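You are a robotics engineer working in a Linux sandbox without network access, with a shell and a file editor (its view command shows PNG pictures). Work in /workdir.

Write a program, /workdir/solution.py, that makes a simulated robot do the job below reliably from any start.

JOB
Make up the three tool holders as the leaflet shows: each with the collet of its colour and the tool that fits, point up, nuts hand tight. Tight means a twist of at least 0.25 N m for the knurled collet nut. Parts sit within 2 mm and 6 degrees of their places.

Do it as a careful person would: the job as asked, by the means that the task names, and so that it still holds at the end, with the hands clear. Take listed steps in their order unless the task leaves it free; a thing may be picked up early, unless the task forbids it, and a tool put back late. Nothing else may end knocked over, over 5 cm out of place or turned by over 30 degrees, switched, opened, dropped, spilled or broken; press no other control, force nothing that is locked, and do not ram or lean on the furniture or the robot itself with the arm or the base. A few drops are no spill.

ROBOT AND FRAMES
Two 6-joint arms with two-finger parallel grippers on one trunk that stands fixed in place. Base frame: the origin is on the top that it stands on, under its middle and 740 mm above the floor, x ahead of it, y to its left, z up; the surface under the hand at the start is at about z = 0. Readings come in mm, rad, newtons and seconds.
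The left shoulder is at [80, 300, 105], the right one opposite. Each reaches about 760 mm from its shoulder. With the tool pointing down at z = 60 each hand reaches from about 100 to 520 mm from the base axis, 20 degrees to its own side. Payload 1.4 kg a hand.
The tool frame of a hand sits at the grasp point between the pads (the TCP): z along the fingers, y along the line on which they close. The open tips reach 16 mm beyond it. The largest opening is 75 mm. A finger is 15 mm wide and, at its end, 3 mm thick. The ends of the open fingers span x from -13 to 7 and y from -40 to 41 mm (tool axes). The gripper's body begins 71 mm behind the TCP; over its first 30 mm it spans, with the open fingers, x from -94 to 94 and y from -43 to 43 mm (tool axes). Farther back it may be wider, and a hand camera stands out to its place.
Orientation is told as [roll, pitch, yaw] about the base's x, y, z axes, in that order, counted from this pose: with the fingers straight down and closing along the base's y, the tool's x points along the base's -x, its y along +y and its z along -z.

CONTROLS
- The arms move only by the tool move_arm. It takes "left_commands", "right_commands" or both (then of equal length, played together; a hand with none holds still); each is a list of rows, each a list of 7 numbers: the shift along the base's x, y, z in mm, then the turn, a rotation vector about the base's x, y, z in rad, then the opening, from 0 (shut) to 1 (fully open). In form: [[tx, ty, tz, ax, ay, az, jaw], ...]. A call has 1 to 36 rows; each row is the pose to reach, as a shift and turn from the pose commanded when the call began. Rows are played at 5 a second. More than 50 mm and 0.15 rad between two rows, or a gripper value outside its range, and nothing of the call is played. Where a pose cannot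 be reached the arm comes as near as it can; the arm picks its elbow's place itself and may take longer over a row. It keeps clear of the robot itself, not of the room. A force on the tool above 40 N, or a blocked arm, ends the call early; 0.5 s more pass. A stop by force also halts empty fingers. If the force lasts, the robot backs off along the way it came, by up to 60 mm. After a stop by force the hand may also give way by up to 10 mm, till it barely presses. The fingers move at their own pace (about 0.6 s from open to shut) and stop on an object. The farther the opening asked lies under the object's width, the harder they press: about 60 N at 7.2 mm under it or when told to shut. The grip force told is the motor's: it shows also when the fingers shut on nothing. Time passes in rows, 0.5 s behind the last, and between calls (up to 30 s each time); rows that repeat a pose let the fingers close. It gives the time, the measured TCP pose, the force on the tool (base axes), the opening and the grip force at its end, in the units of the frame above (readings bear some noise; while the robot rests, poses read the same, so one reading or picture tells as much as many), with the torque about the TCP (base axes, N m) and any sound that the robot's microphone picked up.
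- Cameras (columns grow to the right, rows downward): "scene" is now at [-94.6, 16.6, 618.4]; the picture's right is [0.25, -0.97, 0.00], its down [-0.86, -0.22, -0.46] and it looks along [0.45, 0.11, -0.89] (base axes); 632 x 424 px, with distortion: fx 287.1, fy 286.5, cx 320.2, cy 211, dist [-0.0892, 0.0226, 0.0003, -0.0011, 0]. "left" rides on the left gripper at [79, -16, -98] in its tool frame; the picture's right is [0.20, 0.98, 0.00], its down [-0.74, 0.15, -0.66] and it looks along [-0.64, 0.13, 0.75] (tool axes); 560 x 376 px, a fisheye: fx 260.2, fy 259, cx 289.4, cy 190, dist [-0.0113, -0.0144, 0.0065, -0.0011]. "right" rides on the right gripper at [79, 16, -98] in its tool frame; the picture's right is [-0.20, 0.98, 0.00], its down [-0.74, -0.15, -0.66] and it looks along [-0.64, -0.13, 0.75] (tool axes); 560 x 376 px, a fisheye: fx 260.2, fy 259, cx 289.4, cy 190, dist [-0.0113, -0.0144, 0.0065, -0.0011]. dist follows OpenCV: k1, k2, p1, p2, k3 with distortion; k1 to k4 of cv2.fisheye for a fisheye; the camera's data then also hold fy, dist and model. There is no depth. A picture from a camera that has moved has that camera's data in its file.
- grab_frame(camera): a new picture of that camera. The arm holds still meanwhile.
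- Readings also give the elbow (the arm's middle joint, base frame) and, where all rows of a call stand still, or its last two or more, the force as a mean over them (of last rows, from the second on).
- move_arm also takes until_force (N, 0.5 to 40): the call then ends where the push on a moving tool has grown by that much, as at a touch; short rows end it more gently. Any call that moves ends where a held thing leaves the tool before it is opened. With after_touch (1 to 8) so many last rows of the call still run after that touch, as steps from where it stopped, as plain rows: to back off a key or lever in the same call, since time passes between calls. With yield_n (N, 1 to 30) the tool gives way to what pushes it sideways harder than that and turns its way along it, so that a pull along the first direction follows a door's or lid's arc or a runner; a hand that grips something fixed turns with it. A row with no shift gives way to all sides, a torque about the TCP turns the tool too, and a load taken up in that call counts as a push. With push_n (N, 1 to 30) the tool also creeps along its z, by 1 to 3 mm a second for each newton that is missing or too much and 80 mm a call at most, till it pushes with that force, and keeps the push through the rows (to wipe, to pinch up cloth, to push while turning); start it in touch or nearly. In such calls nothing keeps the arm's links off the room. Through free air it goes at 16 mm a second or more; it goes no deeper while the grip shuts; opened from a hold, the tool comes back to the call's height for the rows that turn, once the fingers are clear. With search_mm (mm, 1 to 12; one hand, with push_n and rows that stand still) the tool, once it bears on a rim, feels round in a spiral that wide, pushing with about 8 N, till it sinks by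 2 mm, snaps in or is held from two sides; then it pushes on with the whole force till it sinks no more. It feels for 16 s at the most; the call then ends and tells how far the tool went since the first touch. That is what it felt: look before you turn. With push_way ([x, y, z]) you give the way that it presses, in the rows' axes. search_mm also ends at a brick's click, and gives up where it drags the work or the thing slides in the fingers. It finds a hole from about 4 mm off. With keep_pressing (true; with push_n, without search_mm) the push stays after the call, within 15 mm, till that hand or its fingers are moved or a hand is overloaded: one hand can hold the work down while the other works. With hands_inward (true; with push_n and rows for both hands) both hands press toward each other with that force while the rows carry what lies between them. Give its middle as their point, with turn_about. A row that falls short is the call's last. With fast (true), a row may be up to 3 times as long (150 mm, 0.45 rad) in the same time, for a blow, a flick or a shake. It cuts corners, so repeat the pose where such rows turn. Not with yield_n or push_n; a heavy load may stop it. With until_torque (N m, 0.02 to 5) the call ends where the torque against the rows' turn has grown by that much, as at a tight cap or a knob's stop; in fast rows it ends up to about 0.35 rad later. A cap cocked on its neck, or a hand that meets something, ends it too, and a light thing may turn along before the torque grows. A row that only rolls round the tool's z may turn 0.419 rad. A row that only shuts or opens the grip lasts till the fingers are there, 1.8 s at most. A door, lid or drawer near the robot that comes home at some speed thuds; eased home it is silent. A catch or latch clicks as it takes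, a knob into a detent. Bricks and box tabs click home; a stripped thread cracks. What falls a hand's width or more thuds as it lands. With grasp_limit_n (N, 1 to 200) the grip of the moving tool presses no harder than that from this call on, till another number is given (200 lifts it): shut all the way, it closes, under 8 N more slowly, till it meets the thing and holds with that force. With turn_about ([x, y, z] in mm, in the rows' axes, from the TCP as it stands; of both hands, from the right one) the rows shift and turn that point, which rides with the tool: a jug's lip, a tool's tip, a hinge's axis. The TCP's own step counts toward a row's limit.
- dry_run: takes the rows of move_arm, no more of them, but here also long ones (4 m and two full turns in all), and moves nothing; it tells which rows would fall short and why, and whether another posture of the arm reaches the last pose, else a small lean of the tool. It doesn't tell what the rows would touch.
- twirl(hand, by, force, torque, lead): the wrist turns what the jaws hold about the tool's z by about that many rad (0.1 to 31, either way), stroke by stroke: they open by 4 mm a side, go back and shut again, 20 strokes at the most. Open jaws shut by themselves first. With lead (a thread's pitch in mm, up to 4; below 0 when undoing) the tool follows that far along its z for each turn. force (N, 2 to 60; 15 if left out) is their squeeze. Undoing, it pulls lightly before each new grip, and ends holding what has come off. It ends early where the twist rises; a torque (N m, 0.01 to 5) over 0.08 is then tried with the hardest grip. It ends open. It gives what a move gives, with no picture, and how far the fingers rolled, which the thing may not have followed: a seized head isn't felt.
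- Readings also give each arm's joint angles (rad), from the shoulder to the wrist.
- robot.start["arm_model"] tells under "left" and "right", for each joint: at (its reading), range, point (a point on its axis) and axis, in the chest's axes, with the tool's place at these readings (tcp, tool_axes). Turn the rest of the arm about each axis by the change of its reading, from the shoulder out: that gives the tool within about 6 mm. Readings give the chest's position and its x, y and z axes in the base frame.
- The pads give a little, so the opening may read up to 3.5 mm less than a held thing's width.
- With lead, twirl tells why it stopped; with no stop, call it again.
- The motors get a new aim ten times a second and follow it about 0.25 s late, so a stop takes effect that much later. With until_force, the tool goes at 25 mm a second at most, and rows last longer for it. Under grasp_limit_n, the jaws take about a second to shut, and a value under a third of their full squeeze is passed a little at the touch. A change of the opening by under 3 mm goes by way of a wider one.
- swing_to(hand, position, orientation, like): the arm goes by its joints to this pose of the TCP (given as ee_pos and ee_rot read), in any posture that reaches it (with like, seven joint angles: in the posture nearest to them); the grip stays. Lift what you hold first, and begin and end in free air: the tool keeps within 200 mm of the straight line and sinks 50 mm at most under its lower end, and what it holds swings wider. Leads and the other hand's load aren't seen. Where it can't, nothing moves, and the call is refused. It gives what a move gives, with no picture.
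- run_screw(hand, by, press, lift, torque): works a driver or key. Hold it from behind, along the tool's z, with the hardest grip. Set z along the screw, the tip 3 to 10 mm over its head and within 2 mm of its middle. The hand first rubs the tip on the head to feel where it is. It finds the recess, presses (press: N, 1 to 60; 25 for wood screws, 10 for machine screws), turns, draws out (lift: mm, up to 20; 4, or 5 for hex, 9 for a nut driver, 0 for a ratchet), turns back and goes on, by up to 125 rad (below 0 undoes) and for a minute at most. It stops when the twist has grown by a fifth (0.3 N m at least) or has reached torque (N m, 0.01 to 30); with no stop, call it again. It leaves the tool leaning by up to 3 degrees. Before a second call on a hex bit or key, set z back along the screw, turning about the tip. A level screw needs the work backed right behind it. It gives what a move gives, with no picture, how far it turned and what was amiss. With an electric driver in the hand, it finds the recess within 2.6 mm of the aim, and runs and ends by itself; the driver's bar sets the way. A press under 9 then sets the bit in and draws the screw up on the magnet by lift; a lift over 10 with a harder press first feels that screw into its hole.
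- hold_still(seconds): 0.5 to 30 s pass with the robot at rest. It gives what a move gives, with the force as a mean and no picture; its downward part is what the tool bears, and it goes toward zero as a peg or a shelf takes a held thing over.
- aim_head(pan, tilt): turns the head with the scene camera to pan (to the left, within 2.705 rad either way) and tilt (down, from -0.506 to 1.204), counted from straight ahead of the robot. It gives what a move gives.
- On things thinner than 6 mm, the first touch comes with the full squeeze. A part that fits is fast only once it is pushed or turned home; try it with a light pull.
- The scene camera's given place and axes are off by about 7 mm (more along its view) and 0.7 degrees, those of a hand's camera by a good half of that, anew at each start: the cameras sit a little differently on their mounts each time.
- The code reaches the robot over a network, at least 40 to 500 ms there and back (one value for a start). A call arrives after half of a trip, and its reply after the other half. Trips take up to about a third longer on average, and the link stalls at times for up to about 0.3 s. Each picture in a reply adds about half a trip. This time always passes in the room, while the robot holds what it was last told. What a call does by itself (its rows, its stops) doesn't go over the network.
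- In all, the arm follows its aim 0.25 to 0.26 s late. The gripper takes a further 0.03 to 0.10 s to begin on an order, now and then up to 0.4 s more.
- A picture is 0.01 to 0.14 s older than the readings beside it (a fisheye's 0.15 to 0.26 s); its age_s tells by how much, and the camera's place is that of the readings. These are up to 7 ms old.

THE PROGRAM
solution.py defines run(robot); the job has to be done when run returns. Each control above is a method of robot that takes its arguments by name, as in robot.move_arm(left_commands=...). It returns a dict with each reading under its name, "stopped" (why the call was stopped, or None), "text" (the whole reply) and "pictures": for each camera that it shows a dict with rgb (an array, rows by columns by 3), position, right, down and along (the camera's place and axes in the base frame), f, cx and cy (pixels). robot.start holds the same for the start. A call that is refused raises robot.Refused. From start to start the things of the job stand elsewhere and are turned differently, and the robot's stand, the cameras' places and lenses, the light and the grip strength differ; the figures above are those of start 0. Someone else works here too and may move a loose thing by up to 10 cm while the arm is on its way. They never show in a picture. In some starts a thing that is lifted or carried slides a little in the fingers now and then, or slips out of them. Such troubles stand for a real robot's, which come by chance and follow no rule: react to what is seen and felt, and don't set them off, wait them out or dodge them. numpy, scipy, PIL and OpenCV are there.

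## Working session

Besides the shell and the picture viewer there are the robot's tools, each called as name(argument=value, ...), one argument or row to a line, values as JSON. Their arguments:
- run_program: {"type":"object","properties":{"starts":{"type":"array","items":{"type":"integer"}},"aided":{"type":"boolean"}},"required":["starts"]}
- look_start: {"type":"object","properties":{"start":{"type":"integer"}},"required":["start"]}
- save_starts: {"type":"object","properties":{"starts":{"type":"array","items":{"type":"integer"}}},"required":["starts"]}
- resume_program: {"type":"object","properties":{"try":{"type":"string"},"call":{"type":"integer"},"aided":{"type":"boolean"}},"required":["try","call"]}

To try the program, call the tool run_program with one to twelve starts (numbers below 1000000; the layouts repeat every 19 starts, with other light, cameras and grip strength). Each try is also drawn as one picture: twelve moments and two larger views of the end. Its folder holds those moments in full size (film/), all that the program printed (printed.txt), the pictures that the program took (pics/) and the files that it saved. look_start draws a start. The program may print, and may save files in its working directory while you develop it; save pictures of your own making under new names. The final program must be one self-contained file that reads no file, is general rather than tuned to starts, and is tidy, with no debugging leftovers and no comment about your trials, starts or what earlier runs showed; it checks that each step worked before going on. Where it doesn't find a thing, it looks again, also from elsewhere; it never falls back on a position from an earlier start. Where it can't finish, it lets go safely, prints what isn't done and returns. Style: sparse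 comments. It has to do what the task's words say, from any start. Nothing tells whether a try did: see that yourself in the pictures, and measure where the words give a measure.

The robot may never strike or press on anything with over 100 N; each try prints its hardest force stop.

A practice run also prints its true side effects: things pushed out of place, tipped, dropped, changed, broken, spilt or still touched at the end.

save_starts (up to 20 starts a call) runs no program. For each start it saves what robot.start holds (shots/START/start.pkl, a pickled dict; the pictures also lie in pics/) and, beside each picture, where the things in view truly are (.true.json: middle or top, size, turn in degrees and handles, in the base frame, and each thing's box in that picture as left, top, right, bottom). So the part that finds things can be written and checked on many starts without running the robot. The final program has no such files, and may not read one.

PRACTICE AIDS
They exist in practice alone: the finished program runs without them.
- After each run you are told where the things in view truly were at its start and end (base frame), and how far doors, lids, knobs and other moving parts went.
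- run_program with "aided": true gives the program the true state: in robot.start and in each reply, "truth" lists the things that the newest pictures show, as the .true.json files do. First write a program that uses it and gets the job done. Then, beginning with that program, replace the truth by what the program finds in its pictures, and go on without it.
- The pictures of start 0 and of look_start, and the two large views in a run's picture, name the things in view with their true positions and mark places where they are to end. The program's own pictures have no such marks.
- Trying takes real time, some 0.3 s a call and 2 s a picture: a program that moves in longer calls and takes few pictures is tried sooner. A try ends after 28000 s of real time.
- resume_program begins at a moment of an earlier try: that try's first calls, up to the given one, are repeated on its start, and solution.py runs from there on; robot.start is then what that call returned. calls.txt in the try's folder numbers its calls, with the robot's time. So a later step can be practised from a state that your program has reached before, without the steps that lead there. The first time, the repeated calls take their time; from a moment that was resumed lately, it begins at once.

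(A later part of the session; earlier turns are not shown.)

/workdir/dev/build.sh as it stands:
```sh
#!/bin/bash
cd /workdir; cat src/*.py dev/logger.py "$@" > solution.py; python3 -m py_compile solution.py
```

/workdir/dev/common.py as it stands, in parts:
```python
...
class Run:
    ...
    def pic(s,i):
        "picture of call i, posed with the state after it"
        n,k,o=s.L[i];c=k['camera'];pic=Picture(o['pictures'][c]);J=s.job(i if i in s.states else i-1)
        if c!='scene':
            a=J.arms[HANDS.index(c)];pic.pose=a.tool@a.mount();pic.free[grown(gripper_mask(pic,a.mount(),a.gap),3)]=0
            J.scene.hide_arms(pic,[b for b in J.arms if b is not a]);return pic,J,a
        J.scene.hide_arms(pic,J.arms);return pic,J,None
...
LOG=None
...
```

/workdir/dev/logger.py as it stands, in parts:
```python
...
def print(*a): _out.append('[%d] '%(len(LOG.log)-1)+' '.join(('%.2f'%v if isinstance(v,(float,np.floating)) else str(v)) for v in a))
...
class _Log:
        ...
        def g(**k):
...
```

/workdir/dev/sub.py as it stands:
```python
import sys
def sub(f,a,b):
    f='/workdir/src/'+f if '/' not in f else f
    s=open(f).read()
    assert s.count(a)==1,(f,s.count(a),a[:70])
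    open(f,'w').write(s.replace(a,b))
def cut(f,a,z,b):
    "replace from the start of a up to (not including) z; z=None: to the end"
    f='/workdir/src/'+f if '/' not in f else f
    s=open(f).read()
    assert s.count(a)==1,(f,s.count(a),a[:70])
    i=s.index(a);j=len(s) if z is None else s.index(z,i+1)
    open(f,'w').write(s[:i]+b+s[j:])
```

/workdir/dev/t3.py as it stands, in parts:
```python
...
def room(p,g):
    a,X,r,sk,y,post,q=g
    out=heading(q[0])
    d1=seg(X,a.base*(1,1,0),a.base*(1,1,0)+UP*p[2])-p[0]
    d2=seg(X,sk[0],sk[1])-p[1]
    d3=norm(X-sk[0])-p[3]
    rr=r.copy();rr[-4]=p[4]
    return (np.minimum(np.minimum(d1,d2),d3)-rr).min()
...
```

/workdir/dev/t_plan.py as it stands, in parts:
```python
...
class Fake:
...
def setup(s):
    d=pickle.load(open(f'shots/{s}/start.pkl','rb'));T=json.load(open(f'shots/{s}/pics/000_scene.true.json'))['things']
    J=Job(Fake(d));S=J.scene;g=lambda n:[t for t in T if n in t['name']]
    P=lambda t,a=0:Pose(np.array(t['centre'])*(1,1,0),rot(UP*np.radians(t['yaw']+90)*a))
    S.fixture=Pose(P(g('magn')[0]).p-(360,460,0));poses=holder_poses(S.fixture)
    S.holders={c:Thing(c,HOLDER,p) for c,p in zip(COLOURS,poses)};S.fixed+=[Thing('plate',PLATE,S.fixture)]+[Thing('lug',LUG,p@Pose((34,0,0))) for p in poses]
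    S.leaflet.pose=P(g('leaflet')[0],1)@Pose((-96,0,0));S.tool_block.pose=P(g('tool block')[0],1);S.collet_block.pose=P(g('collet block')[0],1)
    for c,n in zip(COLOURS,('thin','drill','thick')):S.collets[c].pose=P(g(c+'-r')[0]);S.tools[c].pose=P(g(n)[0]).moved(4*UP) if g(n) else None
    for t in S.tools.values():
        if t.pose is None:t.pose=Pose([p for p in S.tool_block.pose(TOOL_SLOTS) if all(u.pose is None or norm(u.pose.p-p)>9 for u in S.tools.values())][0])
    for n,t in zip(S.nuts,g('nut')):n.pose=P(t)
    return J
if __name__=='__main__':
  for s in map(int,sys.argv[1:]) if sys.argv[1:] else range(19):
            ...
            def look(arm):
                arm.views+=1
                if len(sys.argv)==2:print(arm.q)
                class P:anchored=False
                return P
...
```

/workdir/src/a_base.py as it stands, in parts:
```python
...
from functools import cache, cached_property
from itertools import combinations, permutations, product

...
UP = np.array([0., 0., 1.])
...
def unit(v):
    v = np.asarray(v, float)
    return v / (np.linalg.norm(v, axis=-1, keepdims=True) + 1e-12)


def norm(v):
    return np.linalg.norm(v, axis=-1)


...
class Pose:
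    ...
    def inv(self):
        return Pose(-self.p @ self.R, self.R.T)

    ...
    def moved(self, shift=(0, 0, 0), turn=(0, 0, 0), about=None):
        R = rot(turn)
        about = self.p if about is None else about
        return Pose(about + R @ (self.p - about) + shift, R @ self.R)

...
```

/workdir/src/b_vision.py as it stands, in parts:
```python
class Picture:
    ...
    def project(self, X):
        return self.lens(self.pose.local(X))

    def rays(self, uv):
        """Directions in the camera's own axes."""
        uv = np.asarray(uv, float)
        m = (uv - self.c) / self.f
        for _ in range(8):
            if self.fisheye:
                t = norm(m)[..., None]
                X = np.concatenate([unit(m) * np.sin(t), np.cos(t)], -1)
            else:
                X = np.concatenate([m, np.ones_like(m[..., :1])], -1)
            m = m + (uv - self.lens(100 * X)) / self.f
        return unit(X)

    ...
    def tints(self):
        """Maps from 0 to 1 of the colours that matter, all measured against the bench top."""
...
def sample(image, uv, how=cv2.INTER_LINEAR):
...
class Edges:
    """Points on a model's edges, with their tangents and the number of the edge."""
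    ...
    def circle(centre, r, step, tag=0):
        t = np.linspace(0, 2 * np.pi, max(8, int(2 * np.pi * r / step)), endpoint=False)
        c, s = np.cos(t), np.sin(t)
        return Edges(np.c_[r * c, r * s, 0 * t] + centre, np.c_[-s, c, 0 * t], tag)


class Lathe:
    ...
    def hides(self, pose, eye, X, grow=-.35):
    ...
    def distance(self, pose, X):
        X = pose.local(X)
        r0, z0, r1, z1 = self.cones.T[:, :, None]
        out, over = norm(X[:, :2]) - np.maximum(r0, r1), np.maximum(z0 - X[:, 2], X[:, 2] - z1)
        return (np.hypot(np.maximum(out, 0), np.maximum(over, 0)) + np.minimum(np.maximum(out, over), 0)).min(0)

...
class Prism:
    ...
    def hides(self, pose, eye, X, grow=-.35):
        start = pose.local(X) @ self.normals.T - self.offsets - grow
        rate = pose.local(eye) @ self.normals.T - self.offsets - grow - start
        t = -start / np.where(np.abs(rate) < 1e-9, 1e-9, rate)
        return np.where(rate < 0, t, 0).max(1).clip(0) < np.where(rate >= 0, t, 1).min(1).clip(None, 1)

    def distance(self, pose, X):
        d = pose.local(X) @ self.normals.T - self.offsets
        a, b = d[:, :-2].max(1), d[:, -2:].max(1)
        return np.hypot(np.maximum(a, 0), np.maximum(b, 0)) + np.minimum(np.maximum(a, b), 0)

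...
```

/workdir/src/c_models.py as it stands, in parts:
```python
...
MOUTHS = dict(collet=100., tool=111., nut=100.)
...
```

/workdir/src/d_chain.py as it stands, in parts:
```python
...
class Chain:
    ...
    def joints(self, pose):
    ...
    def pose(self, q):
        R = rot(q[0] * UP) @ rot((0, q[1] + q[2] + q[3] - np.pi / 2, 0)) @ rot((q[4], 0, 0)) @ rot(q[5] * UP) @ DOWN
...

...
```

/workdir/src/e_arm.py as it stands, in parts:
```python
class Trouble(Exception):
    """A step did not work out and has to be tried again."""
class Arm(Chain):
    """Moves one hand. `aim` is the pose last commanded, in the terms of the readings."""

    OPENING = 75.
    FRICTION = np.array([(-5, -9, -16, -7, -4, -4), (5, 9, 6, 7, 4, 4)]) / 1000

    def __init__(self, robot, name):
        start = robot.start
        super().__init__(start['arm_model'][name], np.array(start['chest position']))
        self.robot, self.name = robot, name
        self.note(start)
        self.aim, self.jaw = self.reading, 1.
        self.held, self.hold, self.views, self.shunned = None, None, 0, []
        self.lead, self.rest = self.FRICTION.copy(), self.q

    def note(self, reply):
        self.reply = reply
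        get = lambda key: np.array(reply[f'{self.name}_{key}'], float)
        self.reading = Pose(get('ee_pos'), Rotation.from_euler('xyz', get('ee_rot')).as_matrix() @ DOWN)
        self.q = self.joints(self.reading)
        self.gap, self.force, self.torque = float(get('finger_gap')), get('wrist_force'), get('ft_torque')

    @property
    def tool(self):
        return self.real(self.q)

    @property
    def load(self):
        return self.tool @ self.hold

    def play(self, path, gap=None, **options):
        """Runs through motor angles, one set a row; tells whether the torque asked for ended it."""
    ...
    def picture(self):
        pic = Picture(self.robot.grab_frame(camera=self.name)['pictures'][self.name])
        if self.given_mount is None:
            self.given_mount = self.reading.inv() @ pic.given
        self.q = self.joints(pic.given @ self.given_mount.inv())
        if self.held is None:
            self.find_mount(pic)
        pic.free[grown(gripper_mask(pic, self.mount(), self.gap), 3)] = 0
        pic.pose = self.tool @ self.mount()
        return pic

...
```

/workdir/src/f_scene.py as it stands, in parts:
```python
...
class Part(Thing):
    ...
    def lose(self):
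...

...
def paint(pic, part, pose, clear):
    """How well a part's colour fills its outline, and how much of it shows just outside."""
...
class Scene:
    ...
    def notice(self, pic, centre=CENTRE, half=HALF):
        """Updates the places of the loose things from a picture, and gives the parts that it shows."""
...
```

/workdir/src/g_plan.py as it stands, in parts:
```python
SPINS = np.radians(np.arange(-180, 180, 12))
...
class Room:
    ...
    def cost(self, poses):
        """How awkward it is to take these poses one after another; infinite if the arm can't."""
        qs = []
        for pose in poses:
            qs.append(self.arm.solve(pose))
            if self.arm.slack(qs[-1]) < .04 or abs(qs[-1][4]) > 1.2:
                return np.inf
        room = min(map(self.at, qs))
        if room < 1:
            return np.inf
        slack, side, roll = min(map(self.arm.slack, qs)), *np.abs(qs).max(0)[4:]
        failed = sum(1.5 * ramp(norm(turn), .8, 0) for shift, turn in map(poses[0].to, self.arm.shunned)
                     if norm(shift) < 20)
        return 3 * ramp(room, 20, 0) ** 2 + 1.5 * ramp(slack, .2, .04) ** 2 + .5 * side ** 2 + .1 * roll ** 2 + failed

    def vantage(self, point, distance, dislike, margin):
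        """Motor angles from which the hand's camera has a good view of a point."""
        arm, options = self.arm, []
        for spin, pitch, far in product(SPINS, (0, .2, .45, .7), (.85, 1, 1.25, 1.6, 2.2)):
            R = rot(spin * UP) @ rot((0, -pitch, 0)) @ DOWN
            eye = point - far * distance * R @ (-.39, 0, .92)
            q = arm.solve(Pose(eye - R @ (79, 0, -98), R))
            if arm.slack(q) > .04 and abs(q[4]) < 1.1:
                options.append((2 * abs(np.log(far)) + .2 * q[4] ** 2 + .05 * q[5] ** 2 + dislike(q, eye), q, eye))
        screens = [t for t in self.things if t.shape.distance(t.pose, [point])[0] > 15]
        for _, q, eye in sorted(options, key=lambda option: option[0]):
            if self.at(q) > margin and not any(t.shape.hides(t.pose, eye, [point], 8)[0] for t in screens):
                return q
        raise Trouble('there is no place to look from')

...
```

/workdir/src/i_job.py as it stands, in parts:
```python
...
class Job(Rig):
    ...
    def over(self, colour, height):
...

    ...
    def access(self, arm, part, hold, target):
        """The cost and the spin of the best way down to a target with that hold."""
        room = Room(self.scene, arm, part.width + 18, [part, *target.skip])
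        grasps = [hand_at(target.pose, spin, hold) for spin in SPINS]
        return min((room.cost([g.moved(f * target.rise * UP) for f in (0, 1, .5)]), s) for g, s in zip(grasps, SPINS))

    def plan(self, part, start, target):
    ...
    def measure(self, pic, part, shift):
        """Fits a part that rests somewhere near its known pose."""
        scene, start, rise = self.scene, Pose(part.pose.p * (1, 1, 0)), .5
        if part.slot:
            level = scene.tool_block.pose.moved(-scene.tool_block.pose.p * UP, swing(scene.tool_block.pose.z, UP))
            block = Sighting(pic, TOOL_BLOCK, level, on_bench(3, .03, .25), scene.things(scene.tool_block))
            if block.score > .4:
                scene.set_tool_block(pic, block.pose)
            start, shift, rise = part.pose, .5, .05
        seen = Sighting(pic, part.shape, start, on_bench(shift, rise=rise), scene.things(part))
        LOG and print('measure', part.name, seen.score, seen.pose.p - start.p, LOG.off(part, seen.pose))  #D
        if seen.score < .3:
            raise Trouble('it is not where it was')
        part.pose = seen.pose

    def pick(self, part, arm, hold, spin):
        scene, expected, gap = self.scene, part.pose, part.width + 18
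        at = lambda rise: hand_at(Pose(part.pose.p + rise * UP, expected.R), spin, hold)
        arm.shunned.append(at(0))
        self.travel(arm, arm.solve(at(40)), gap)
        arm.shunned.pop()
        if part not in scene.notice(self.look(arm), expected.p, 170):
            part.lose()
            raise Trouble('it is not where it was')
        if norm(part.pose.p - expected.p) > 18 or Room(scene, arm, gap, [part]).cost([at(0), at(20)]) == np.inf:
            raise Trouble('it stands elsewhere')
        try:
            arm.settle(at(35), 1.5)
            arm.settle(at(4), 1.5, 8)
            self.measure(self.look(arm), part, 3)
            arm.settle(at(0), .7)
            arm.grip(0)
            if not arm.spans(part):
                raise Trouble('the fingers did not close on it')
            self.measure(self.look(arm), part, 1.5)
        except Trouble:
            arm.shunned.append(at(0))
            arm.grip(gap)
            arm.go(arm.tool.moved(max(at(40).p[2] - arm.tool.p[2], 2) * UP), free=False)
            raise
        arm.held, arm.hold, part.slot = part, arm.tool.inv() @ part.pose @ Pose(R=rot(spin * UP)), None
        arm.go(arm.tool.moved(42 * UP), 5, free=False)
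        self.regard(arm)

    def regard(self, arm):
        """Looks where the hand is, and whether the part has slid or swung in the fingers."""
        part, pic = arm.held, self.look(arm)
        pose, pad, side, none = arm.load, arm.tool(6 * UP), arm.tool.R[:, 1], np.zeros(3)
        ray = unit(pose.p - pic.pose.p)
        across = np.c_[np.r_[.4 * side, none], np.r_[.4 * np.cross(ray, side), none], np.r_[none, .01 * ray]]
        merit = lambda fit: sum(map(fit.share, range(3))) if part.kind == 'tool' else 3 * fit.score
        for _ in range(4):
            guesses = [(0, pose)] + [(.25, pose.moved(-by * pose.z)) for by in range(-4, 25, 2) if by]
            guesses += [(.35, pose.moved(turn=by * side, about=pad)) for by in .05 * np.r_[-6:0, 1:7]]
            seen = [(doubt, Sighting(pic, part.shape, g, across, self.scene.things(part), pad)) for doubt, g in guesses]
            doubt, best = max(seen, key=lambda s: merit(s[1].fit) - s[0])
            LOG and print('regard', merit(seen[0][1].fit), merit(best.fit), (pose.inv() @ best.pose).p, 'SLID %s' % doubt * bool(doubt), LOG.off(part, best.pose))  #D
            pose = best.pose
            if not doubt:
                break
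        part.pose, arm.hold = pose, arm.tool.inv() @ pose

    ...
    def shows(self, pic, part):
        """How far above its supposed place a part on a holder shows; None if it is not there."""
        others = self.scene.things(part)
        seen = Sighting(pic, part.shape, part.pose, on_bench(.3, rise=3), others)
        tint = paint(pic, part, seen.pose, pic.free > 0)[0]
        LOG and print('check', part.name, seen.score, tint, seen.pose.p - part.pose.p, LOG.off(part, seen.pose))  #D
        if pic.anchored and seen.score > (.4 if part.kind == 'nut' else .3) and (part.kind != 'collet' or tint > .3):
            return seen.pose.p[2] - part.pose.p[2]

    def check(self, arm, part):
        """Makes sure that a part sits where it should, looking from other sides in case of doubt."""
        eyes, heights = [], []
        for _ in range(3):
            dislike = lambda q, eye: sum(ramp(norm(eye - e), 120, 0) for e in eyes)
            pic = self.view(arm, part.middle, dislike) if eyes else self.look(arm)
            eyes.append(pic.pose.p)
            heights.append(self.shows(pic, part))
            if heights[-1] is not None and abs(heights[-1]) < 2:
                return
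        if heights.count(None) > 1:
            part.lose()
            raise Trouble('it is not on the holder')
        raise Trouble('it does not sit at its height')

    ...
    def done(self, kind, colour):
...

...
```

View /workdir/v/m.png

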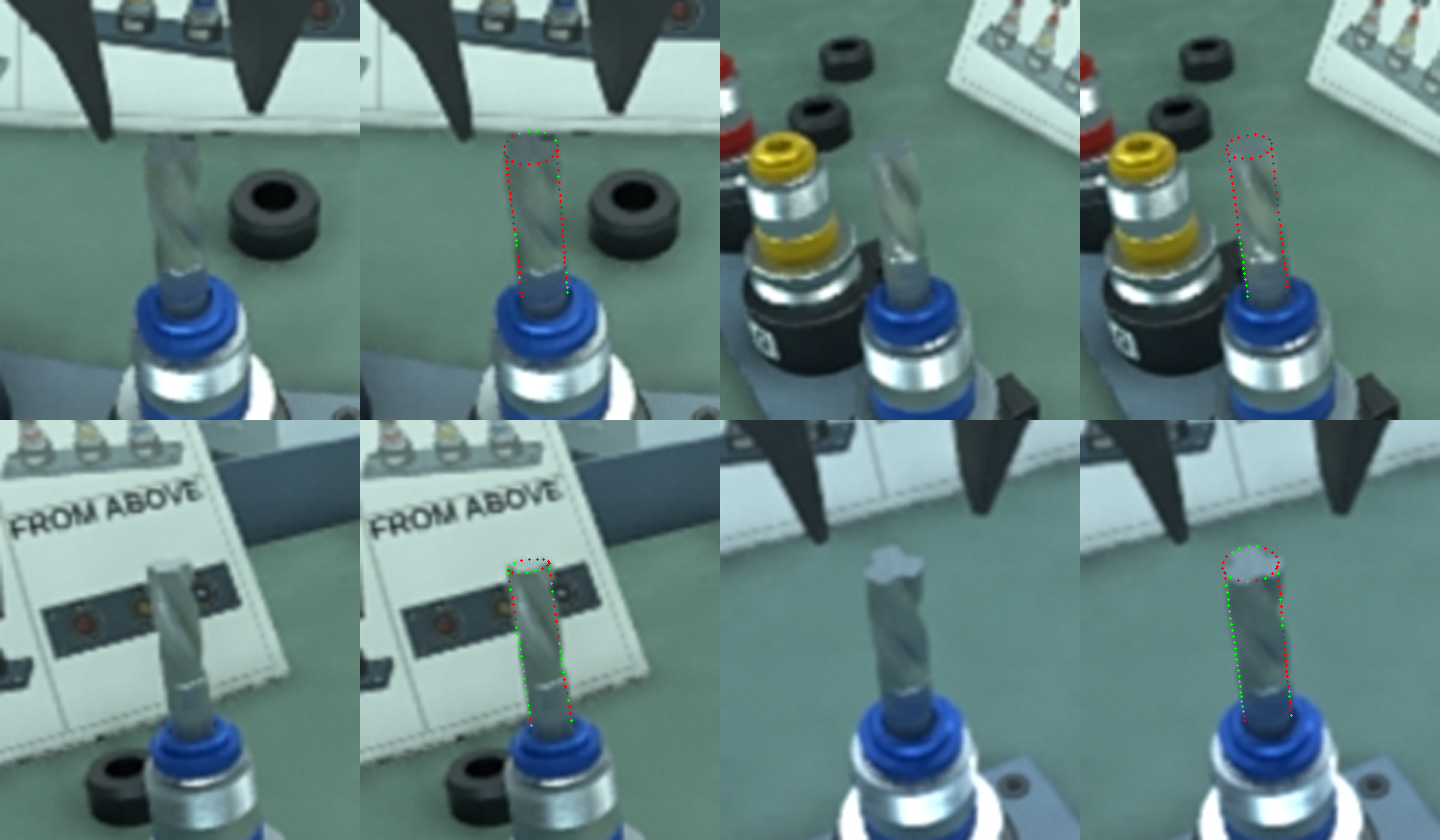

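```bash
cd /workdir && python3 - <<'E'
import sys;sys.path.insert(0,'dev')
from sub import *
sub('e_arm.py',"""    FRICTION = np.array([(-5, -9, -16, -7, -4, -4), (5, 9, 6, 7, 4, 4)]) / 1000
""","""    FRICTION = np.array([(-5, -9, -16, -7, -4, -4), (5, 9, 6, 7, 4, 4)]) / 1000
    BACKLASH = np.array([1.5, 0, 0, 0, .5, .7]) / 1000
""")
sub('e_arm.py',"""        self.robot, self.name = robot, name
""","""        self.robot, self.name, self.q = robot, name, np.zeros(6)
""")
sub('e_arm.py',"""        self.q = self.joints(self.reading)
        self.gap,""","""        self.track(self.reading)
        self.gap,""")
sub('e_arm.py',"""    @property
    def tool(self):""","""    def track(self, reading):
        motors = self.joints(reading)
        self.q = np.clip(self.q, motors - self.BACKLASH, motors + self.BACKLASH)

    @property
    def tool(self):""")
sub('e_arm.py',"self.q = self.joints(pic.given @ self.given_mount.inv())","self.track(pic.given @ self.given_mount.inv())")
sub('g_plan.py',"""    def vantage(self""","""    def hidden(self, point, eye, grow):
        near = norm(np.cross(self.centres - eye, unit(point - eye))) < self.sizes + grow
        return any(t.shape.distance(t.pose, [point])[0] > grow + 2 and t.shape.hides(t.pose, eye, [point], grow)[0]
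                   for t in compress(self.things, near))

    def vantage(self""")
sub('g_plan.py',"""        screens = [t for t in self.things if t.shape.distance(t.pose, [point])[0] > 15]
""","")
sub('g_plan.py',"not any(t.shape.hides(t.pose, eye, [point], 8)[0] for t in screens)","not self.hidden(point, eye, 13)")
sub('g_plan.py',"sum(1.5 * ramp","sum(2 * ramp")
sub('a_base.py',"combinations, perm","combinations, compress, perm")
sub('i_job.py',"""        return min((room.cost([g.moved(f * target.rise * UP) for f in (0, 1, .5)]), s) for g, s in zip(grasps, SPINS))
""","""        costs = [room.cost([g.moved(f * target.rise * UP) for f in (0, 1, .5)]) for g in grasps]
        waist, best = target.pose(UP * min(part.shape.height - 8, 28)), (np.inf, 0.)
        for cost, i in sorted(zip(costs, range(len(costs)))):
            if cost < best[0]:
                eyes = [grasps[i](arm.given_mount.p) + rise * UP for rise in (0, target.rise)]
                best = min(best, (cost + sum(room.hidden(waist, eye, 4) for eye in eyes), SPINS[i]))
        return best
""")
sub('i_job.py',"""        \"\"\"Fits a part that rests somewhere near its known pose.\"\"\"""","""        \"\"\"Fits a part that rests somewhere near its known pose, and tells whether it shows there.\"\"\"""")
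sub('i_job.py',"""        if seen.score < .3:
            raise Trouble('it is not where it was')
        part.pose = seen.pose
""","""        if seen.score > .3:
            part.pose = seen.pose
        return seen.score > .3 or part.slot and block.score > .4
""")
sub('i_job.py',"""        arm.shunned.pop()
        if part not in scene.notice(self.look(arm), expected.p, 170):
            part.lose()
            raise Trouble('it is not where it was')
""","""        if part not in scene.notice(self.look(arm), expected.p, 170):
            part.lose()
            raise Trouble('it is not where it was')
        arm.shunned.pop()
""")
sub('i_job.py',"""            self.measure(self.look(arm), part, 3)
""","""            if not self.measure(self.look(arm), part, 3):
                raise Trouble('it is not where it was')
""")
cut('i_job.py',"        tint = paint(pic, part, seen.pose, pic.free > 0)[0]","    def check(","""        if part.kind == 'tool':
            ring = Edges.circle(self.over(part.holder, MOUTHS['tool']).p, 8.5, 1).X
            behind = part.shape.hides(part.pose, pic.pose.p, ring, -1.5)
            tint = sample(pic.tints[part.holder], pic.project(ring))
            there = seen.score > .45 or tint[behind].sum() < .4 * tint[~behind].mean() * behind.sum()
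            LOG and print('ring', tint[behind].mean(), tint[~behind].mean())  #D
        else:
            there = seen.score > .35 and paint(pic, part, seen.pose, pic.free > 0)[0] > .3
        LOG and print('check', part.name, seen.score, paint(pic, part, seen.pose, pic.free > 0)[0], seen.pose.p - part.pose.p, LOG.off(part, seen.pose))  #D
        return seen.pose.p[2] - part.pose.p[2] if there and pic.anchored else None

""")
sub('i_job.py',"""            for _ in range(4):
                if self.done(""","""            for _ in range(8):
                if self.done(""")
sub('/workdir/dev/t_plan.py',"    for n,t in zip(S.nuts,g('nut')):n.pose=P(t)\n","    for n,t in zip(S.nuts,g('nut')):n.pose=P(t)\n    for a in J.arms:a.given_mount=Pose((79,-16*np.sign(a.base[1]),-98))\n")
E
(python3 dev/t_plan.py 0 1 2 3 4 5 6 7 8 9 > /tmp/p1.txt &  python3 dev/t_plan.py 10 11 12 13 14 15 16 17 18 > /tmp/p2.txt; wait); cat /tmp/p1.txt /tmp/p2.txt
```

```text
0 l.20:.0 l.20:.1 l.20:.0 r.80:.2 l.50:.1 r.35:.0 l.20:.4 [l.00 2.8] l.35:.3 [l.20 2.8] r.35:.3 [l.20 2.7] 9
1 r.20:.0 r.35:.1 r.20:.3 r.35:.2 r.35:.3 r.35:.1 l.35:.3 [r.20 2.7] l.50:.2 [r.00 2.8] r.20:2.1 [r.00 2.8] 16
2 r.20:.0 r.50:.3 r.20:.2 r.35:.2 r.35:.0 r.35:.0 r.35:.3 [r.00 2.8] r.35:.3 [r.00 2.8] r.35:.3 [r.00 2.8] 8
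3 l.20:.0 l.50:1.4 r.20:.0 r.35:.2 r.35:.4 r.35:.0 l.35:.3 [l.20 2.7] l.50:.2 [r.00 2.8] r.35:.3 [r.00 2.8] 16
4 l.20:.0 l.50:.0 r.20:.0 r.35:.2 r.35:.0 r.35:.0 l.35:.3 [r.20 2.7] r.20:1.0 [r.00 2.8] r.35:.3 [r.00 2.8] 9
5 r.20:.0 r.50:.0 l.80:.2 r.35:.2 r.35:.0 r.35:.0 l.35:.3 [l.20 2.5] r.35:.3 [r.00 2.8] r.35:.3 [r.00 2.8] 8
6 r.20:.0 r.35:.0 r.20:.1 r.35:.2 r.35:.0 r.35:.0 r.20:.3 [r.00 2.8] r-.20:2.1 >120,-100> r.35:.3 [r.00 2.8] r.35:.3 [r.00 2.8] 17
7 r.20:.2 r.20:.1 r.20:.0 r.35:.2 r.35:.1 r.35:.0 r.65:.2 [r.00 2.8] r.35:.3 [r.00 2.8] r.35:.4 [r.00 2.8] 8
8 l.20:.0 r.20:.0 r.65:.4 r.35:.3 r.20:1.3 (0.8) r.35:.1 l.35:.3 [l.20 2.7] r.35:.3 [r.00 2.8] r.35:.3 [r.00 2.8] 8
9 l-.20:.1 l.35:.0 r.20:.0 r.35:.3 r.20:2.4 (0.5) r.35:.6 l.35:.3 [l.20 2.8] r.35:.3 [r.00 2.8] r.35:.3 [r.00 2.8] 10
10 l.65:.0 l.50:.0 r.20:.0 r.35:.3 r.35:1.0 r.35:.1 l.35:.3 [r.20 2.7] l.50:.2 [r.00 2.8] r.35:.3 [r.00 2.8] 9
11 r.20:.1 r.20:.0 l.80:.1 r.35:.3 r.35:.1 r.35:.1 l.35:.3 [r.20 2.7] r.35:.4 [r.00 2.8] r.35:.3 [r.00 2.8] 8
12 l.20:.1 l.20:.0 l.20:.0 l.80:.9 l.35:.0 l.35:.0 l.35:.3 [l.00 2.8] l.20:1.9 [l.20 2.8] r.35:.3 [l.00 2.8] 15
13 r.20:.0 r.20:.0 r.20:.3 r.35:.2 r.35:.0 r.35:.0 l.35:.3 [r.00 2.8] l.65:.2 [r.00 2.8] r.35:1.9 [r.00 2.8] 15
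14 l.35:.0 r.20:.0 r.20:.0 r.35:.2 r.35:.0 r.35:.0 l.35:.3 [r.20 2.8] r.35:.4 [r.00 2.8] r.20:.4 [r.00 2.8] 8
15 r.20:.2 l.50:.0 l.65:.0 r.35:.3 l1.00:1.5 r.35:.5 l.65:.6 [r.20 2.7] r.50:.3 [r.00 2.8] r.35:.3 [r.00 2.8] 10
16 r.20:.1 r.20:.0 r.80:.0 r.35:.3 r.20:.7 (0.6) r.35:.0 r.35:.3 [r.20 2.8] r.35:.3 [r.00 2.8] r.35:.3 [r.00 2.8] 8
17 r.50:.6 l.50:.0 r.20:.1 r.35:.3 r.35:.1 r.35:.3 l.35:.3 [r.20 2.7] l.50:.2 [r.00 2.8] r.35:.3 [r.00 2.8] 9
18 l.20:.0 r.20:.0 r.20:.0 r.35:.2 r.35:.1 r.35:1.1 l.35:.3 [l.20 2.7] r.35:.3 [r.00 2.8] r.35:.3 [r.00 2.8] 8
```

```bash
cd /workdir && dev/build.sh && df -h . | tail -1 && du -sh runs/016* && free -g
```

```text
/dev/vda        252G  3.2G   78G   4% /
121M	runs/016_start6
136M	runs/016_start9
               total        used        free      shared  buff/cache   available
Mem:               3           0           3           0           0           3
Swap:              0           0           0
```

run_program(
  starts=[19,20,2,3,4,5,25,7,28,10,12,15],
  aided=true,
)

```text
start 19: the program ran to its end; ended at 971 s after 556 calls; force stops 0; side effects: none; picture: runs/017_start19/film.png
truly, at the start (base frame, mm): red-ringed collet middle [178.0, 63.0, 17.0], turned 145.0 degrees; thin end mill middle [344.0, -225.0, 37.0], turned -109.0 degrees; yellow-ringed collet middle [199.0, 171.0, 17.0], turned -92.0 degrees; spotting drill middle [380.0, -120.0, 41.0], turned -109.0 degrees; blue-ringed collet middle [209.0, 451.0, 17.0], turned 116.0 degrees; thick end mill middle [362.0, -172.0, 46.0], turned -109.0 degrees; knurled collet nut middle [186.0, 238.0, 11.0], turned -74.0 degrees; knurled collet nut middle [424.0, 83.0, 11.0], turned -154.0 degrees; knurled collet nut middle [205.0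, -57.0, 11.0], turned -43.0 degrees; tool block middle [362.0, -172.0, 13.0], turned -109.0 degrees; collet block middle [285.0, 390.0, 9.0], turned -90.0 degrees; leaflet middle [618.0, 186.0, 133.0], turned -90.0 degrees; calculator middle [670.0, -380.0, 10.0], turned -102.0 degrees; magnifying glass middle [670.0, 560.0, 9.0], turned -70.0 degrees
truly, at the end (base frame, mm): red-ringed collet middle [310.0, 200.0, 94.0], turned 180.0 degrees; thin end mill middle [310.0, 200.0, 110.0], turned -61.0 degrees; yellow-ringed collet middle [310.0, 100.0, 94.0], turned -91.0 degrees; spotting drill middle [309.0, 100.0, 114.0], turned -109.0 degrees; blue-ringed collet middle [310.0, 0.0, 94.0], turned 23.0 degrees; thick end mill middle [310.0, -1.0, 119.0], turned -85.0 degrees; knurled collet nut middle [310.0, 200.0, 100.0], turned -129.0 degrees; knurled collet nut middle [310.0, 100.0, 100.0], turned -143.0 degrees; knurled collet nut middle [310.0, 0.0, 100.0], turned -78.0 degrees; collet block middle [285.0, 390.0, 9.0], turned -90.0 degrees; valve body middle [70.0, -925.0, 10.0], turned -86.0 degrees

start 20: the program ran to its end; ended at 897 s after 464 calls; force stops 0; side effects: none; picture: runs/017_start20/film.png
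truly, at the start (base frame, mm): red-ringed collet middle [155.0, -57.0, 17.0], turned -158.0 degrees; thin end mill middle [217.0, -340.0, 37.0], turned -70.0 degrees; yellow-ringed collet middle [391.0, 65.0, 17.0], turned -151.0 degrees; spotting drill middle [180.0, -234.0, 41.0], turned -70.0 degrees; blue-ringed collet middle [395.0, -31.0, 17.0], turned 67.0 degrees; thick end mill middle [199.0, -287.0, 46.0], turned -70.0 degrees; knurled collet nut middle [540.0, 249.0, 11.0], turned -62.0 degrees; knurled collet nut middle [369.0, 256.0, 11.0], turned 27.0 degrees; knurled collet nut middle [382.0, -238.0, 11.0], turned 159.0 degrees; collet block middle [285.0, 190.0, 9.0], turned -90.0 degrees; tool block middle [199.0, -287.0, 13.0], turned -70.0 degrees; leaflet middle [600.0, -141.0, 133.0], turned -72.0 degrees; magnifying glass middle [670.0, 360.0, 9.0], turned -70.0 degrees; calculator middle [670.0, -580.0, 10.0], turned -102.0 degrees
truly, at the end (base frame, mm): red-ringed collet middle [310.0, 0.0, 94.0], turned -180.0 degrees; thin end mill middle [309.0, 0.0, 110.0], turned 26.0 degrees; yellow-ringed collet middle [310.0, -100.0, 94.0], turned -127.0 degrees; spotting drill middle [310.0, -100.0, 114.0], turned -57.0 degrees; blue-ringed collet middle [310.0, -200.0, 94.0], turned 139.0 degrees; thick end mill middle [310.0, -200.0, 119.0], turned -22.0 degrees; knurled collet nut middle [310.0, -200.0, 100.0], turned -149.0 degrees; knurled collet nut middle [310.0, 0.0, 100.0], turned -32.0 degrees; knurled collet nut middle [382.0, -238.0, 11.0], turned 159.0 degrees; tool block middle [199.0, -287.0, 13.0], turned -70.0 degrees

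start 2: the program ran to its end; ended at 1360 s after 855 calls; force stops 0; side effects: none; picture: runs/017_start2/film.png
truly, at the start (base frame, mm): red-ringed collet middle [384.0, 25.0, 17.0], turned 69.0 degrees; thin end mill middle [248.0, -485.0, 37.0], turned -125.0 degrees; yellow-ringed collet middle [193.0, -57.0, 17.0], turned 92.0 degrees; spotting drill middle [313.0, -393.0, 41.0], turned -125.0 degrees; blue-ringed collet middle [348.0, -179.0, 17.0], turned 15.0 degrees; thick end mill middle [281.0, -439.0, 46.0], turned -125.0 degrees; knurled collet nut middle [104.0, 107.0, 11.0], turned 95.0 degrees; knurled collet nut middle [111.0, -65.0, 11.0], turned -130.0 degrees; knurled collet nut middle [19.0, -452.0, 11.0], turned -58.0 degrees; leaflet middle [493.0, -267.0, 133.0], turned -90.0 degrees; tool block middle [281.0, -439.0, 13.0], turned -125.0 degrees; collet block middle [235.0, 140.0, 9.0], turned -90.0 degrees; magnifying glass middle [620.0, 310.0, 9.0], turned -70.0 degrees; calculator middle [620.0, -630.0, 10.0], turned -102.0 degrees
truly, at the end (base frame, mm): red-ringed collet middle [260.0, -50.0, 94.0], turned 59.0 degrees; thin end mill middle [259.0, -50.0, 110.0], turned -41.0 degrees; yellow-ringed collet middle [260.0, -150.0, 94.0], turned 128.0 degrees; spotting drill middle [260.0, -150.0, 114.0], turned -53.0 degrees; blue-ringed collet middle [259.0, -250.0, 94.0], turned 87.0 degrees; thick end mill middle [259.0, -250.0, 119.0], turned -77.0 degrees; knurled collet nut middle [260.0, -50.0, 100.0], turned 38.0 degrees; knurled collet nut middle [260.0, -150.0, 100.0], turned 176.0 degrees; knurled collet nut middle [260.0, -250.0, 100.0], turned 78.0 degrees; tool block middle [280.0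, -439.0, 13.0], turned -125.0 degrees

start 3: the program ran to its end; ended at 1046 s after 515 calls; force stops 0; side effects: none; picture: runs/017_start3/film.png
truly, at the start (base frame, mm): red-ringed collet middle [398.0, 88.0, 17.0], turned 164.0 degrees; thin end mill middle [239.0, -465.0, 37.0], turned -55.0 degrees; yellow-ringed collet middle [283.0, 147.0, 17.0], turned -129.0 degrees; spotting drill middle [175.0, -373.0, 41.0], turned -55.0 degrees; blue-ringed collet middle [213.0, -159.0, 17.0], turned 52.0 degrees; thick end mill middle [207.0, -419.0, 46.0], turned -55.0 degrees; knurled collet nut middle [264.0, 292.0, 11.0], turned 52.0 degrees; knurled collet nut middle [350.0, 262.0, 11.0], turned 132.0 degrees; knurled collet nut middle [180.0, -74.0, 11.0], turned -174.0 degrees; tool block middle [207.0, -419.0, 13.0], turned -55.0 degrees; collet block middle [227.0, 96.0, 9.0], turned -105.0 degrees; magnifying glass middle [670.0, 360.0, 9.0], turned -70.0 degrees; leaflet middle [596.0, -43.0, 133.0], turned -99.0 degrees; calculator middle [670.0, -580.0, 10.0], turned -102.0 degrees
truly, at the end (base frame, mm): red-ringed collet middle [310.0, 0.0, 94.0], turned 141.0 degrees; thin end mill middle [310.0, 0.0, 110.0], turned 52.0 degrees; yellow-ringed collet middle [310.0, -100.0, 94.0], turned 170.0 degrees; spotting drill middle [310.0, -100.0, 114.0], turned 41.0 degrees; blue-ringed collet middle [310.0, -200.0, 94.0], turned 39.0 degrees; thick end mill middle [310.0, -200.0, 119.0], turned 17.0 degrees; knurled collet nut middle [310.0, 0.0, 100.0], turned -30.0 degrees; knurled collet nut middle [310.0, -100.0, 100.0], turned 52.0 degrees; knurled collet nut middle [310.0, -200.0, 100.0], turned 135.0 degrees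; tool block middle [207.0, -419.0, 13.0], turned -55.0 degrees

start 4: the program ran to its end; ended at 1685 s after 890 calls; force stops 0; side effects: none; picture: runs/017_start4/film.png
truly, at the start (base frame, mm): red-ringed collet middle [96.0, 77.0, 17.0], turned 76.0 degrees; thin end mill middle [262.0, -448.0, 37.0], turned -125.0 degrees; yellow-ringed collet middle [428.0, 222.0, 17.0], turned 41.0 degrees; spotting drill middle [326.0, -356.0, 41.0], turned -125.0 degrees; blue-ringed collet middle [157.0, 79.0, 17.0], turned 6.0 degrees; thick end mill middle [294.0, -402.0, 46.0], turned -125.0 degrees; knurled collet nut middle [374.0, 54.0, 11.0], turned 179.0 degrees; knurled collet nut middle [320.0, 328.0, 11.0], turned 161.0 degrees; knurled collet nut middle [426.0, -166.0, 11.0], turned -111.0 degrees; tool block middle [294.0, -402.0, 13.0], turned -125.0 degrees; collet block middle [285.0, 190.0, 9.0], turned -90.0 degrees; magnifying glass middle [670.0, 360.0, 9.0], turned -70.0 degrees; leaflet middle [642.0, -107.0, 133.0], turned -105.0 degrees; calculator middle [670.0, -580.0, 10.0], turned -102.0 degrees
truly, at the end (base frame, mm): red-ringed collet middle [310.0, 0.0, 94.0], turned 115.0 degrees; thin end mill middle [309.0, 0.0, 110.0], turned -41.0 degrees; yellow-ringed collet middle [310.0, -100.0, 94.0], turned -6.0 degrees; spotting drill middle [310.0, -100.0, 114.0], turned -52.0 degrees; blue-ringed collet middle [310.0, -200.0, 94.0], turned -41.0 degrees; thick end mill middle [521.0, -158.0, 6.0], turned -18.0 degrees; knurled collet nut middle [310.0, -100.0, 100.0], turned 177.0 degrees; knurled collet nut middle [310.0, 0.0, 100.0], turned 90.0 degrees; knurled collet nut middle [427.0, -166.0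, 11.0], turned -111.0 degrees; tool block middle [294.0, -402.0, 13.0], turned -125.0 degrees

start 5: the program ran to its end; ended at 881 s after 473 calls; force stops 0; side effects: none; picture: runs/017_start5/film.png
truly, at the start (base frame, mm): red-ringed collet middle [434.0, -99.0, 17.0], turned 179.0 degrees; thin end mill middle [327.0, -430.0, 37.0], turned -64.0 degrees; yellow-ringed collet middle [97.0, 130.0, 17.0], turned -161.0 degrees; spotting drill middle [278.0, -329.0, 41.0], turned -64.0 degrees; blue-ringed collet middle [337.0, 305.0, 17.0], turned 10.0 degrees; thick end mill middle [303.0, -380.0, 46.0], turned -64.0 degrees; knurled collet nut middle [437.0, 271.0, 11.0], turned -74.0 degrees; knurled collet nut middle [184.0, -60.0, 11.0], turned 169.0 degrees; knurled collet nut middle [511.0, -363.0, 11.0], turned 106.0 degrees; tool block middle [303.0, -380.0, 13.0], turned -64.0 degrees; collet block middle [285.0, 190.0, 9.0], turned -90.0 degrees; magnifying glass middle [670.0, 360.0, 9.0], turned -70.0 degrees; leaflet middle [591.0, -6.0, 133.0], turned -98.0 degrees; calculator middle [670.0, -580.0, 10.0], turned -102.0 degrees
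truly, at the end (base frame, mm): red-ringed collet middle [310.0, 0.0, 94.0], turned 168.0 degrees; yellow-ringed collet middle [310.0, -100.0, 94.0], turned -175.0 degrees; spotting drill middle [309.0, -100.0, 114.0], turned -27.0 degrees; thick end mill middle [309.0, -200.0, 119.0], turned -15.0 degrees; knurled collet nut middle [437.0, 271.0, 11.0], turned -74.0 degrees; knurled collet nut middle [310.0, -100.0, 100.0], turned 124.0 degrees; knurled collet nut middle [310.0, -200.0, 100.0], turned 125.0 degrees; tool block middle [302.0, -380.0, 13.0], turned -64.0 degrees

start 25: the program ran to its end; ended at 1034 s after 507 calls; force stops 0; side effects: none; picture: runs/017_start25/film.png
truly, at the start (base frame, mm): red-ringed collet middle [438.0, -41.0, 17.0], turned -42.0 degrees; thin end mill middle [245.0, -621.0, 37.0], turned -84.0 degrees; yellow-ringed collet middle [407.0, 25.0, 17.0], turned 171.0 degrees; spotting drill middle [234.0, -510.0, 41.0], turned -84.0 degrees; blue-ringed collet middle [164.0, 46.0, 17.0], turned -100.0 degrees; thick end mill middle [240.0, -565.0, 46.0], turned -84.0 degrees; knurled collet nut middle [368.0, -77.0, 11.0], turned -106.0 degrees; knurled collet nut middle [160.0, -255.0, 11.0], turned 26.0 degrees; knurled collet nut middle [74.0, -565.0, 11.0], turned 76.0 degrees; leaflet middle [586.0, -370.0, 133.0], turned -94.0 degrees; magnifying glass middle [620.0, 210.0, 9.0], turned -70.0 degrees; collet block middle [235.0, 40.0, 9.0], turned -90.0 degrees; tool block middle [240.0, -565.0, 13.0], turned -84.0 degrees
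truly, at the end (base frame, mm): red-ringed collet middle [260.0, -150.0, 94.0], turned -41.0 degrees; thin end mill middle [259.0, -150.0, 110.0], turned 12.0 degrees; yellow-ringed collet middle [260.0, -250.0, 94.0], turned 135.0 degrees; spotting drill middle [260.0, -250.0, 114.0], turned -12.0 degrees; blue-ringed collet middle [260.0, -350.0, 94.0], turned 104.0 degrees; thick end mill middle [260.0, -350.0, 119.0], turned -36.0 degrees; knurled collet nut middle [260.0, -150.0, 100.0], turned -109.0 degrees; knurled collet nut middle [160.0, -255.0, 11.0], turned 26.0 degrees; knurled collet nut middle [260.0, -350.0, 100.0], turned 128.0 degrees; tool block middle [239.0, -565.0, 13.0], turned -84.0 degrees

start 7: the program ran to its end; ended at 1007 s after 564 calls; force stops 0; side effects: none; picture: runs/017_start7/film.png
truly, at the start (base frame, mm): red-ringed collet middle [356.0, -169.0, 17.0], turned -76.0 degrees; thin end mill middle [124.0, -500.0, 37.0], turned -115.0 degrees; yellow-ringed collet middle [361.0, -81.0, 17.0], turned -119.0 degrees; blue-ringed collet middle [111.0, 48.0, 17.0], turned 50.0 degrees; thick end mill middle [148.0, -449.0, 46.0], turned -115.0 degrees; knurled collet nut middle [75.0, 157.0, 11.0], turned 131.0 degrees; knurled collet nut middle [129.0, -30.0, 11.0], turned -125.0 degrees; knurled collet nut middle [153.0, -181.0, 11.0], turned -113.0 degrees; collet block middle [235.0, 140.0, 9.0], turned -90.0 degrees; magnifying glass middle [620.0, 310.0, 9.0], turned -70.0 degrees; leaflet middle [545.0, -63.0, 133.0], turned -104.0 degrees; tool block middle [148.0, -449.0, 13.0], turned -115.0 degrees; calculator middle [620.0, -630.0, 10.0], turned -102.0 degrees
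truly, at the end (base frame, mm): red-ringed collet middle [260.0, -50.0, 94.0], turned -113.0 degrees; thin end mill middle [260.0, -49.0, 110.0], turned 17.0 degrees; yellow-ringed collet middle [260.0, -150.0, 94.0], turned -168.0 degrees; spotting drill middle [260.0, -150.0, 114.0], turned -7.0 degrees; blue-ringed collet middle [260.0, -250.0, 94.0], turned -6.0 degrees; thick end mill middle [260.0, -250.0, 119.0], turned -19.0 degrees; knurled collet nut middle [260.0, -50.0, 100.0], turned 48.0 degrees; knurled collet nut middle [260.0, -150.0, 100.0], turned 174.0 degrees; knurled collet nut middle [260.0, -250.0, 100.0], turned -133.0 degrees; tool block middle [147.0, -449.0, 13.0], turned -115.0 degrees

start 28: the program ran to its end; ended at 934 s after 548 calls; force stops 0; side effects: none; picture: runs/017_start28/film.png
truly, at the start (base frame, mm): red-ringed collet middle [154.0, 238.0, 17.0], turned -108.0 degrees; yellow-ringed collet middle [317.0, 185.0, 17.0], turned 157.0 degrees; spotting drill middle [160.0, -285.0, 41.0], turned -72.0 degrees; blue-ringed collet middle [120.0, -106.0, 17.0], turned 175.0 degrees; knurled collet nut middle [397.0, 154.0, 11.0], turned 88.0 degrees; knurled collet nut middle [339.0, 76.0, 11.0], turned 180.0 degrees; knurled collet nut middle [394.0, -207.0, 11.0], turned 156.0 degrees; collet block middle [235.0, 190.0, 9.0], turned -90.0 degrees; leaflet middle [553.0, -119.0, 133.0], turned -86.0 degrees; tool block middle [177.0, -338.0, 13.0], turned -72.0 degrees; magnifying glass middle [620.0, 360.0, 9.0], turned -70.0 degrees; calculator middle [620.0, -580.0, 10.0], turned -102.0 degrees
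truly, at the end (base frame, mm): red-ringed collet middle [260.0, 0.0, 94.0], turned -60.0 degrees; thin end mill middle [260.0, 0.0, 110.0], turned -24.0 degrees; yellow-ringed collet middle [260.0, -100.0, 94.0], turned 121.0 degrees; spotting drill middle [260.0, -100.0, 114.0], turned 13.0 degrees; blue-ringed collet middle [260.0, -200.0, 94.0], turned 139.0 degrees; thick end mill middle [260.0, -200.0, 119.0], turned 0.0 degrees; knurled collet nut middle [591.0, 343.0, 18.0], turned -177.0 degrees; knurled collet nut middle [260.0, 0.0, 100.0], turned 108.0 degrees; knurled collet nut middle [260.0, -100.0, 100.0], turned 141.0 degrees; tool block middle [177.0, -338.0, 13.0], turned -72.0 degrees; collet block middle [235.0, 190.0, 9.0], turned -90.0 degrees

start 10: the program ran to its end; ended at 1002 s after 566 calls; force stops 0; side effects: none; picture: runs/017_start10/film.png
truly, at the start (base frame, mm): red-ringed collet middle [462.0, 38.0, 17.0], turned 27.0 degrees; thin end mill middle [168.0, -437.0, 37.0], turned -98.0 degrees; yellow-ringed collet middle [515.0, 291.0, 17.0], turned 77.0 degrees; spotting drill middle [184.0, -326.0, 41.0], turned -98.0 degrees; blue-ringed collet middle [104.0, 19.0, 17.0], turned 102.0 degrees; knurled collet nut middle [476.0, 123.0, 11.0], turned -50.0 degrees; knurled collet nut middle [557.0, 106.0, 11.0], turned -115.0 degrees; knurled collet nut middle [306.0, -376.0, 11.0], turned 135.0 degrees; leaflet middle [541.0, -212.0, 133.0], turned -86.0 degrees; collet block middle [285.0, 190.0, 9.0], turned -90.0 degrees; tool block middle [176.0, -381.0, 13.0], turned -98.0 degrees; magnifying glass middle [670.0, 360.0, 9.0], turned -70.0 degrees; calculator middle [670.0, -580.0,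 10.0], turned -102.0 degrees
truly, at the end (base frame, mm): red-ringed collet middle [310.0, 0.0, 94.0], turned 28.0 degrees; thin end mill middle [310.0, -1.0, 110.0], turned 21.0 degrees; yellow-ringed collet middle [310.0, -100.0, 94.0], turned 19.0 degrees; spotting drill middle [310.0, -100.0, 114.0], turned -14.0 degrees; blue-ringed collet middle [310.0, -200.0, 94.0], turned 40.0 degrees; thick end mill middle [310.0, -200.0, 119.0], turned -2.0 degrees; knurled collet nut middle [310.0, 0.0, 100.0], turned -93.0 degrees; knurled collet nut middle [310.0, -100.0, 100.0], turned -172.0 degrees; knurled collet nut middle [310.0, -200.0, 100.0], turned 152.0 degrees; tool block middle [176.0, -381.0, 13.0], turned -98.0 degrees

start 12: the program ran to its end; ended at 1078 s after 540 calls; force stops 0; side effects: none; picture: runs/017_start12/film.png
truly, at the start (base frame, mm): red-ringed collet middle [175.0, 90.0, 17.0], turned 32.0 degrees; thin end mill middle [140.0, -172.0, 37.0], turned -123.0 degrees; yellow-ringed collet middle [380.0, 295.0, 17.0], turned 55.0 degrees; spotting drill middle [201.0, -78.0, 41.0], turned -123.0 degrees; blue-ringed collet middle [58.0, 479.0, 17.0], turned 131.0 degrees; thick end mill middle [170.0, -125.0, 46.0], turned -123.0 degrees; knurled collet nut middle [425.0, 585.0, 11.0], turned -68.0 degrees; knurled collet nut middle [340.0, 180.0, 11.0], turned 143.0 degrees; knurled collet nut middle [385.0, -147.0, 11.0], turned -100.0 degrees; leaflet middle [566.0, 148.0, 133.0], turned -97.0 degrees; collet block middle [235.0, 440.0, 9.0], turned -90.0 degrees; calculator middle [620.0, -330.0, 10.0], turned -102.0 degrees; tool block middle [170.0, -125.0, 13.0], turned -123.0 degrees;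 magnifying glass middle [620.0, 610.0, 9.0], turned -70.0 degrees
truly, at the end (base frame, mm): red-ringed collet middle [260.0, 250.0, 94.0], turned 116.0 degrees; thin end mill middle [260.0, 250.0, 110.0], turned -26.0 degrees; yellow-ringed collet middle [260.0, 150.0, 94.0], turned 42.0 degrees; spotting drill middle [260.0, 150.0, 114.0], turned -98.0 degrees; blue-ringed collet middle [260.0, 50.0, 94.0], turned -35.0 degrees; thick end mill middle [260.0, 50.0, 119.0], turned -99.0 degrees; knurled collet nut middle [260.0, 250.0, 100.0], turned -140.0 degrees; knurled collet nut middle [260.0, 150.0, 100.0], turned -157.0 degrees; knurled collet nut middle [260.0, 50.0, 100.0], turned -84.0 degrees; collet block middle [235.0, 440.0, 9.0], turned -90.0 degrees; locating pin middle [153.0, -875.0, 23.0], turned -90.0 degrees; valve body middle [20.0, -875.0, 10.0], turned -86.0 degrees; heel post middle [207.0, -875.0, 31.0], turned -90.0 degrees

start 15: the program ran to its end; ended at 906 s after 502 calls; force stops 0; side effects: none; picture: runs/017_start15/film.png
truly, at the start (base frame, mm): red-ringed collet middle [393.0, -179.0, 17.0], turned -168.0 degrees; yellow-ringed collet middle [375.0, 207.0, 17.0], turned 29.0 degrees; spotting drill middle [158.0, -282.0, 41.0], turned -64.0 degrees; blue-ringed collet middle [460.0, 270.0, 17.0], turned -16.0 degrees; thick end mill middle [182.0, -332.0, 46.0], turned -64.0 degrees; knurled collet nut middle [406.0, -90.0, 11.0], turned 48.0 degrees; knurled collet nut middle [218.0, -94.0, 11.0], turned 149.0 degrees; knurled collet nut middle [401.0, -435.0, 11.0], turned -43.0 degrees; collet block middle [285.0, 190.0, 9.0], turned -90.0 degrees; tool block middle [182.0, -332.0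, 13.0], turned -64.0 degrees; leaflet middle [623.0, -149.0, 133.0], turned -78.0 degrees; magnifying glass middle [670.0, 360.0, 9.0], turned -70.0 degrees; calculator middle [670.0, -580.0, 10.0], turned -102.0 degrees
truly, at the end (base frame, mm): red-ringed collet middle [309.0, 0.0, 94.0], turned 180.0 degrees; thin end mill middle [309.0, 0.0, 110.0], turned 58.0 degrees; yellow-ringed collet middle [310.0, -100.0, 94.0], turned -19.0 degrees; spotting drill middle [310.0, -100.0, 114.0], turned -27.0 degrees; blue-ringed collet middle [310.0, -200.0, 94.0], turned -56.0 degrees; thick end mill middle [310.0, -200.0, 119.0], turned 20.0 degrees; knurled collet nut middle [310.0, -100.0, 100.0], turned 71.0 degrees; knurled collet nut middle [310.0, -200.0, 100.0], turned 132.0 degrees; knurled collet nut middle [401.0, -435.0, 11.0], turned -43.0 degrees; tool block middle [182.0, -331.0, 13.0], turned -64.0 degrees
```

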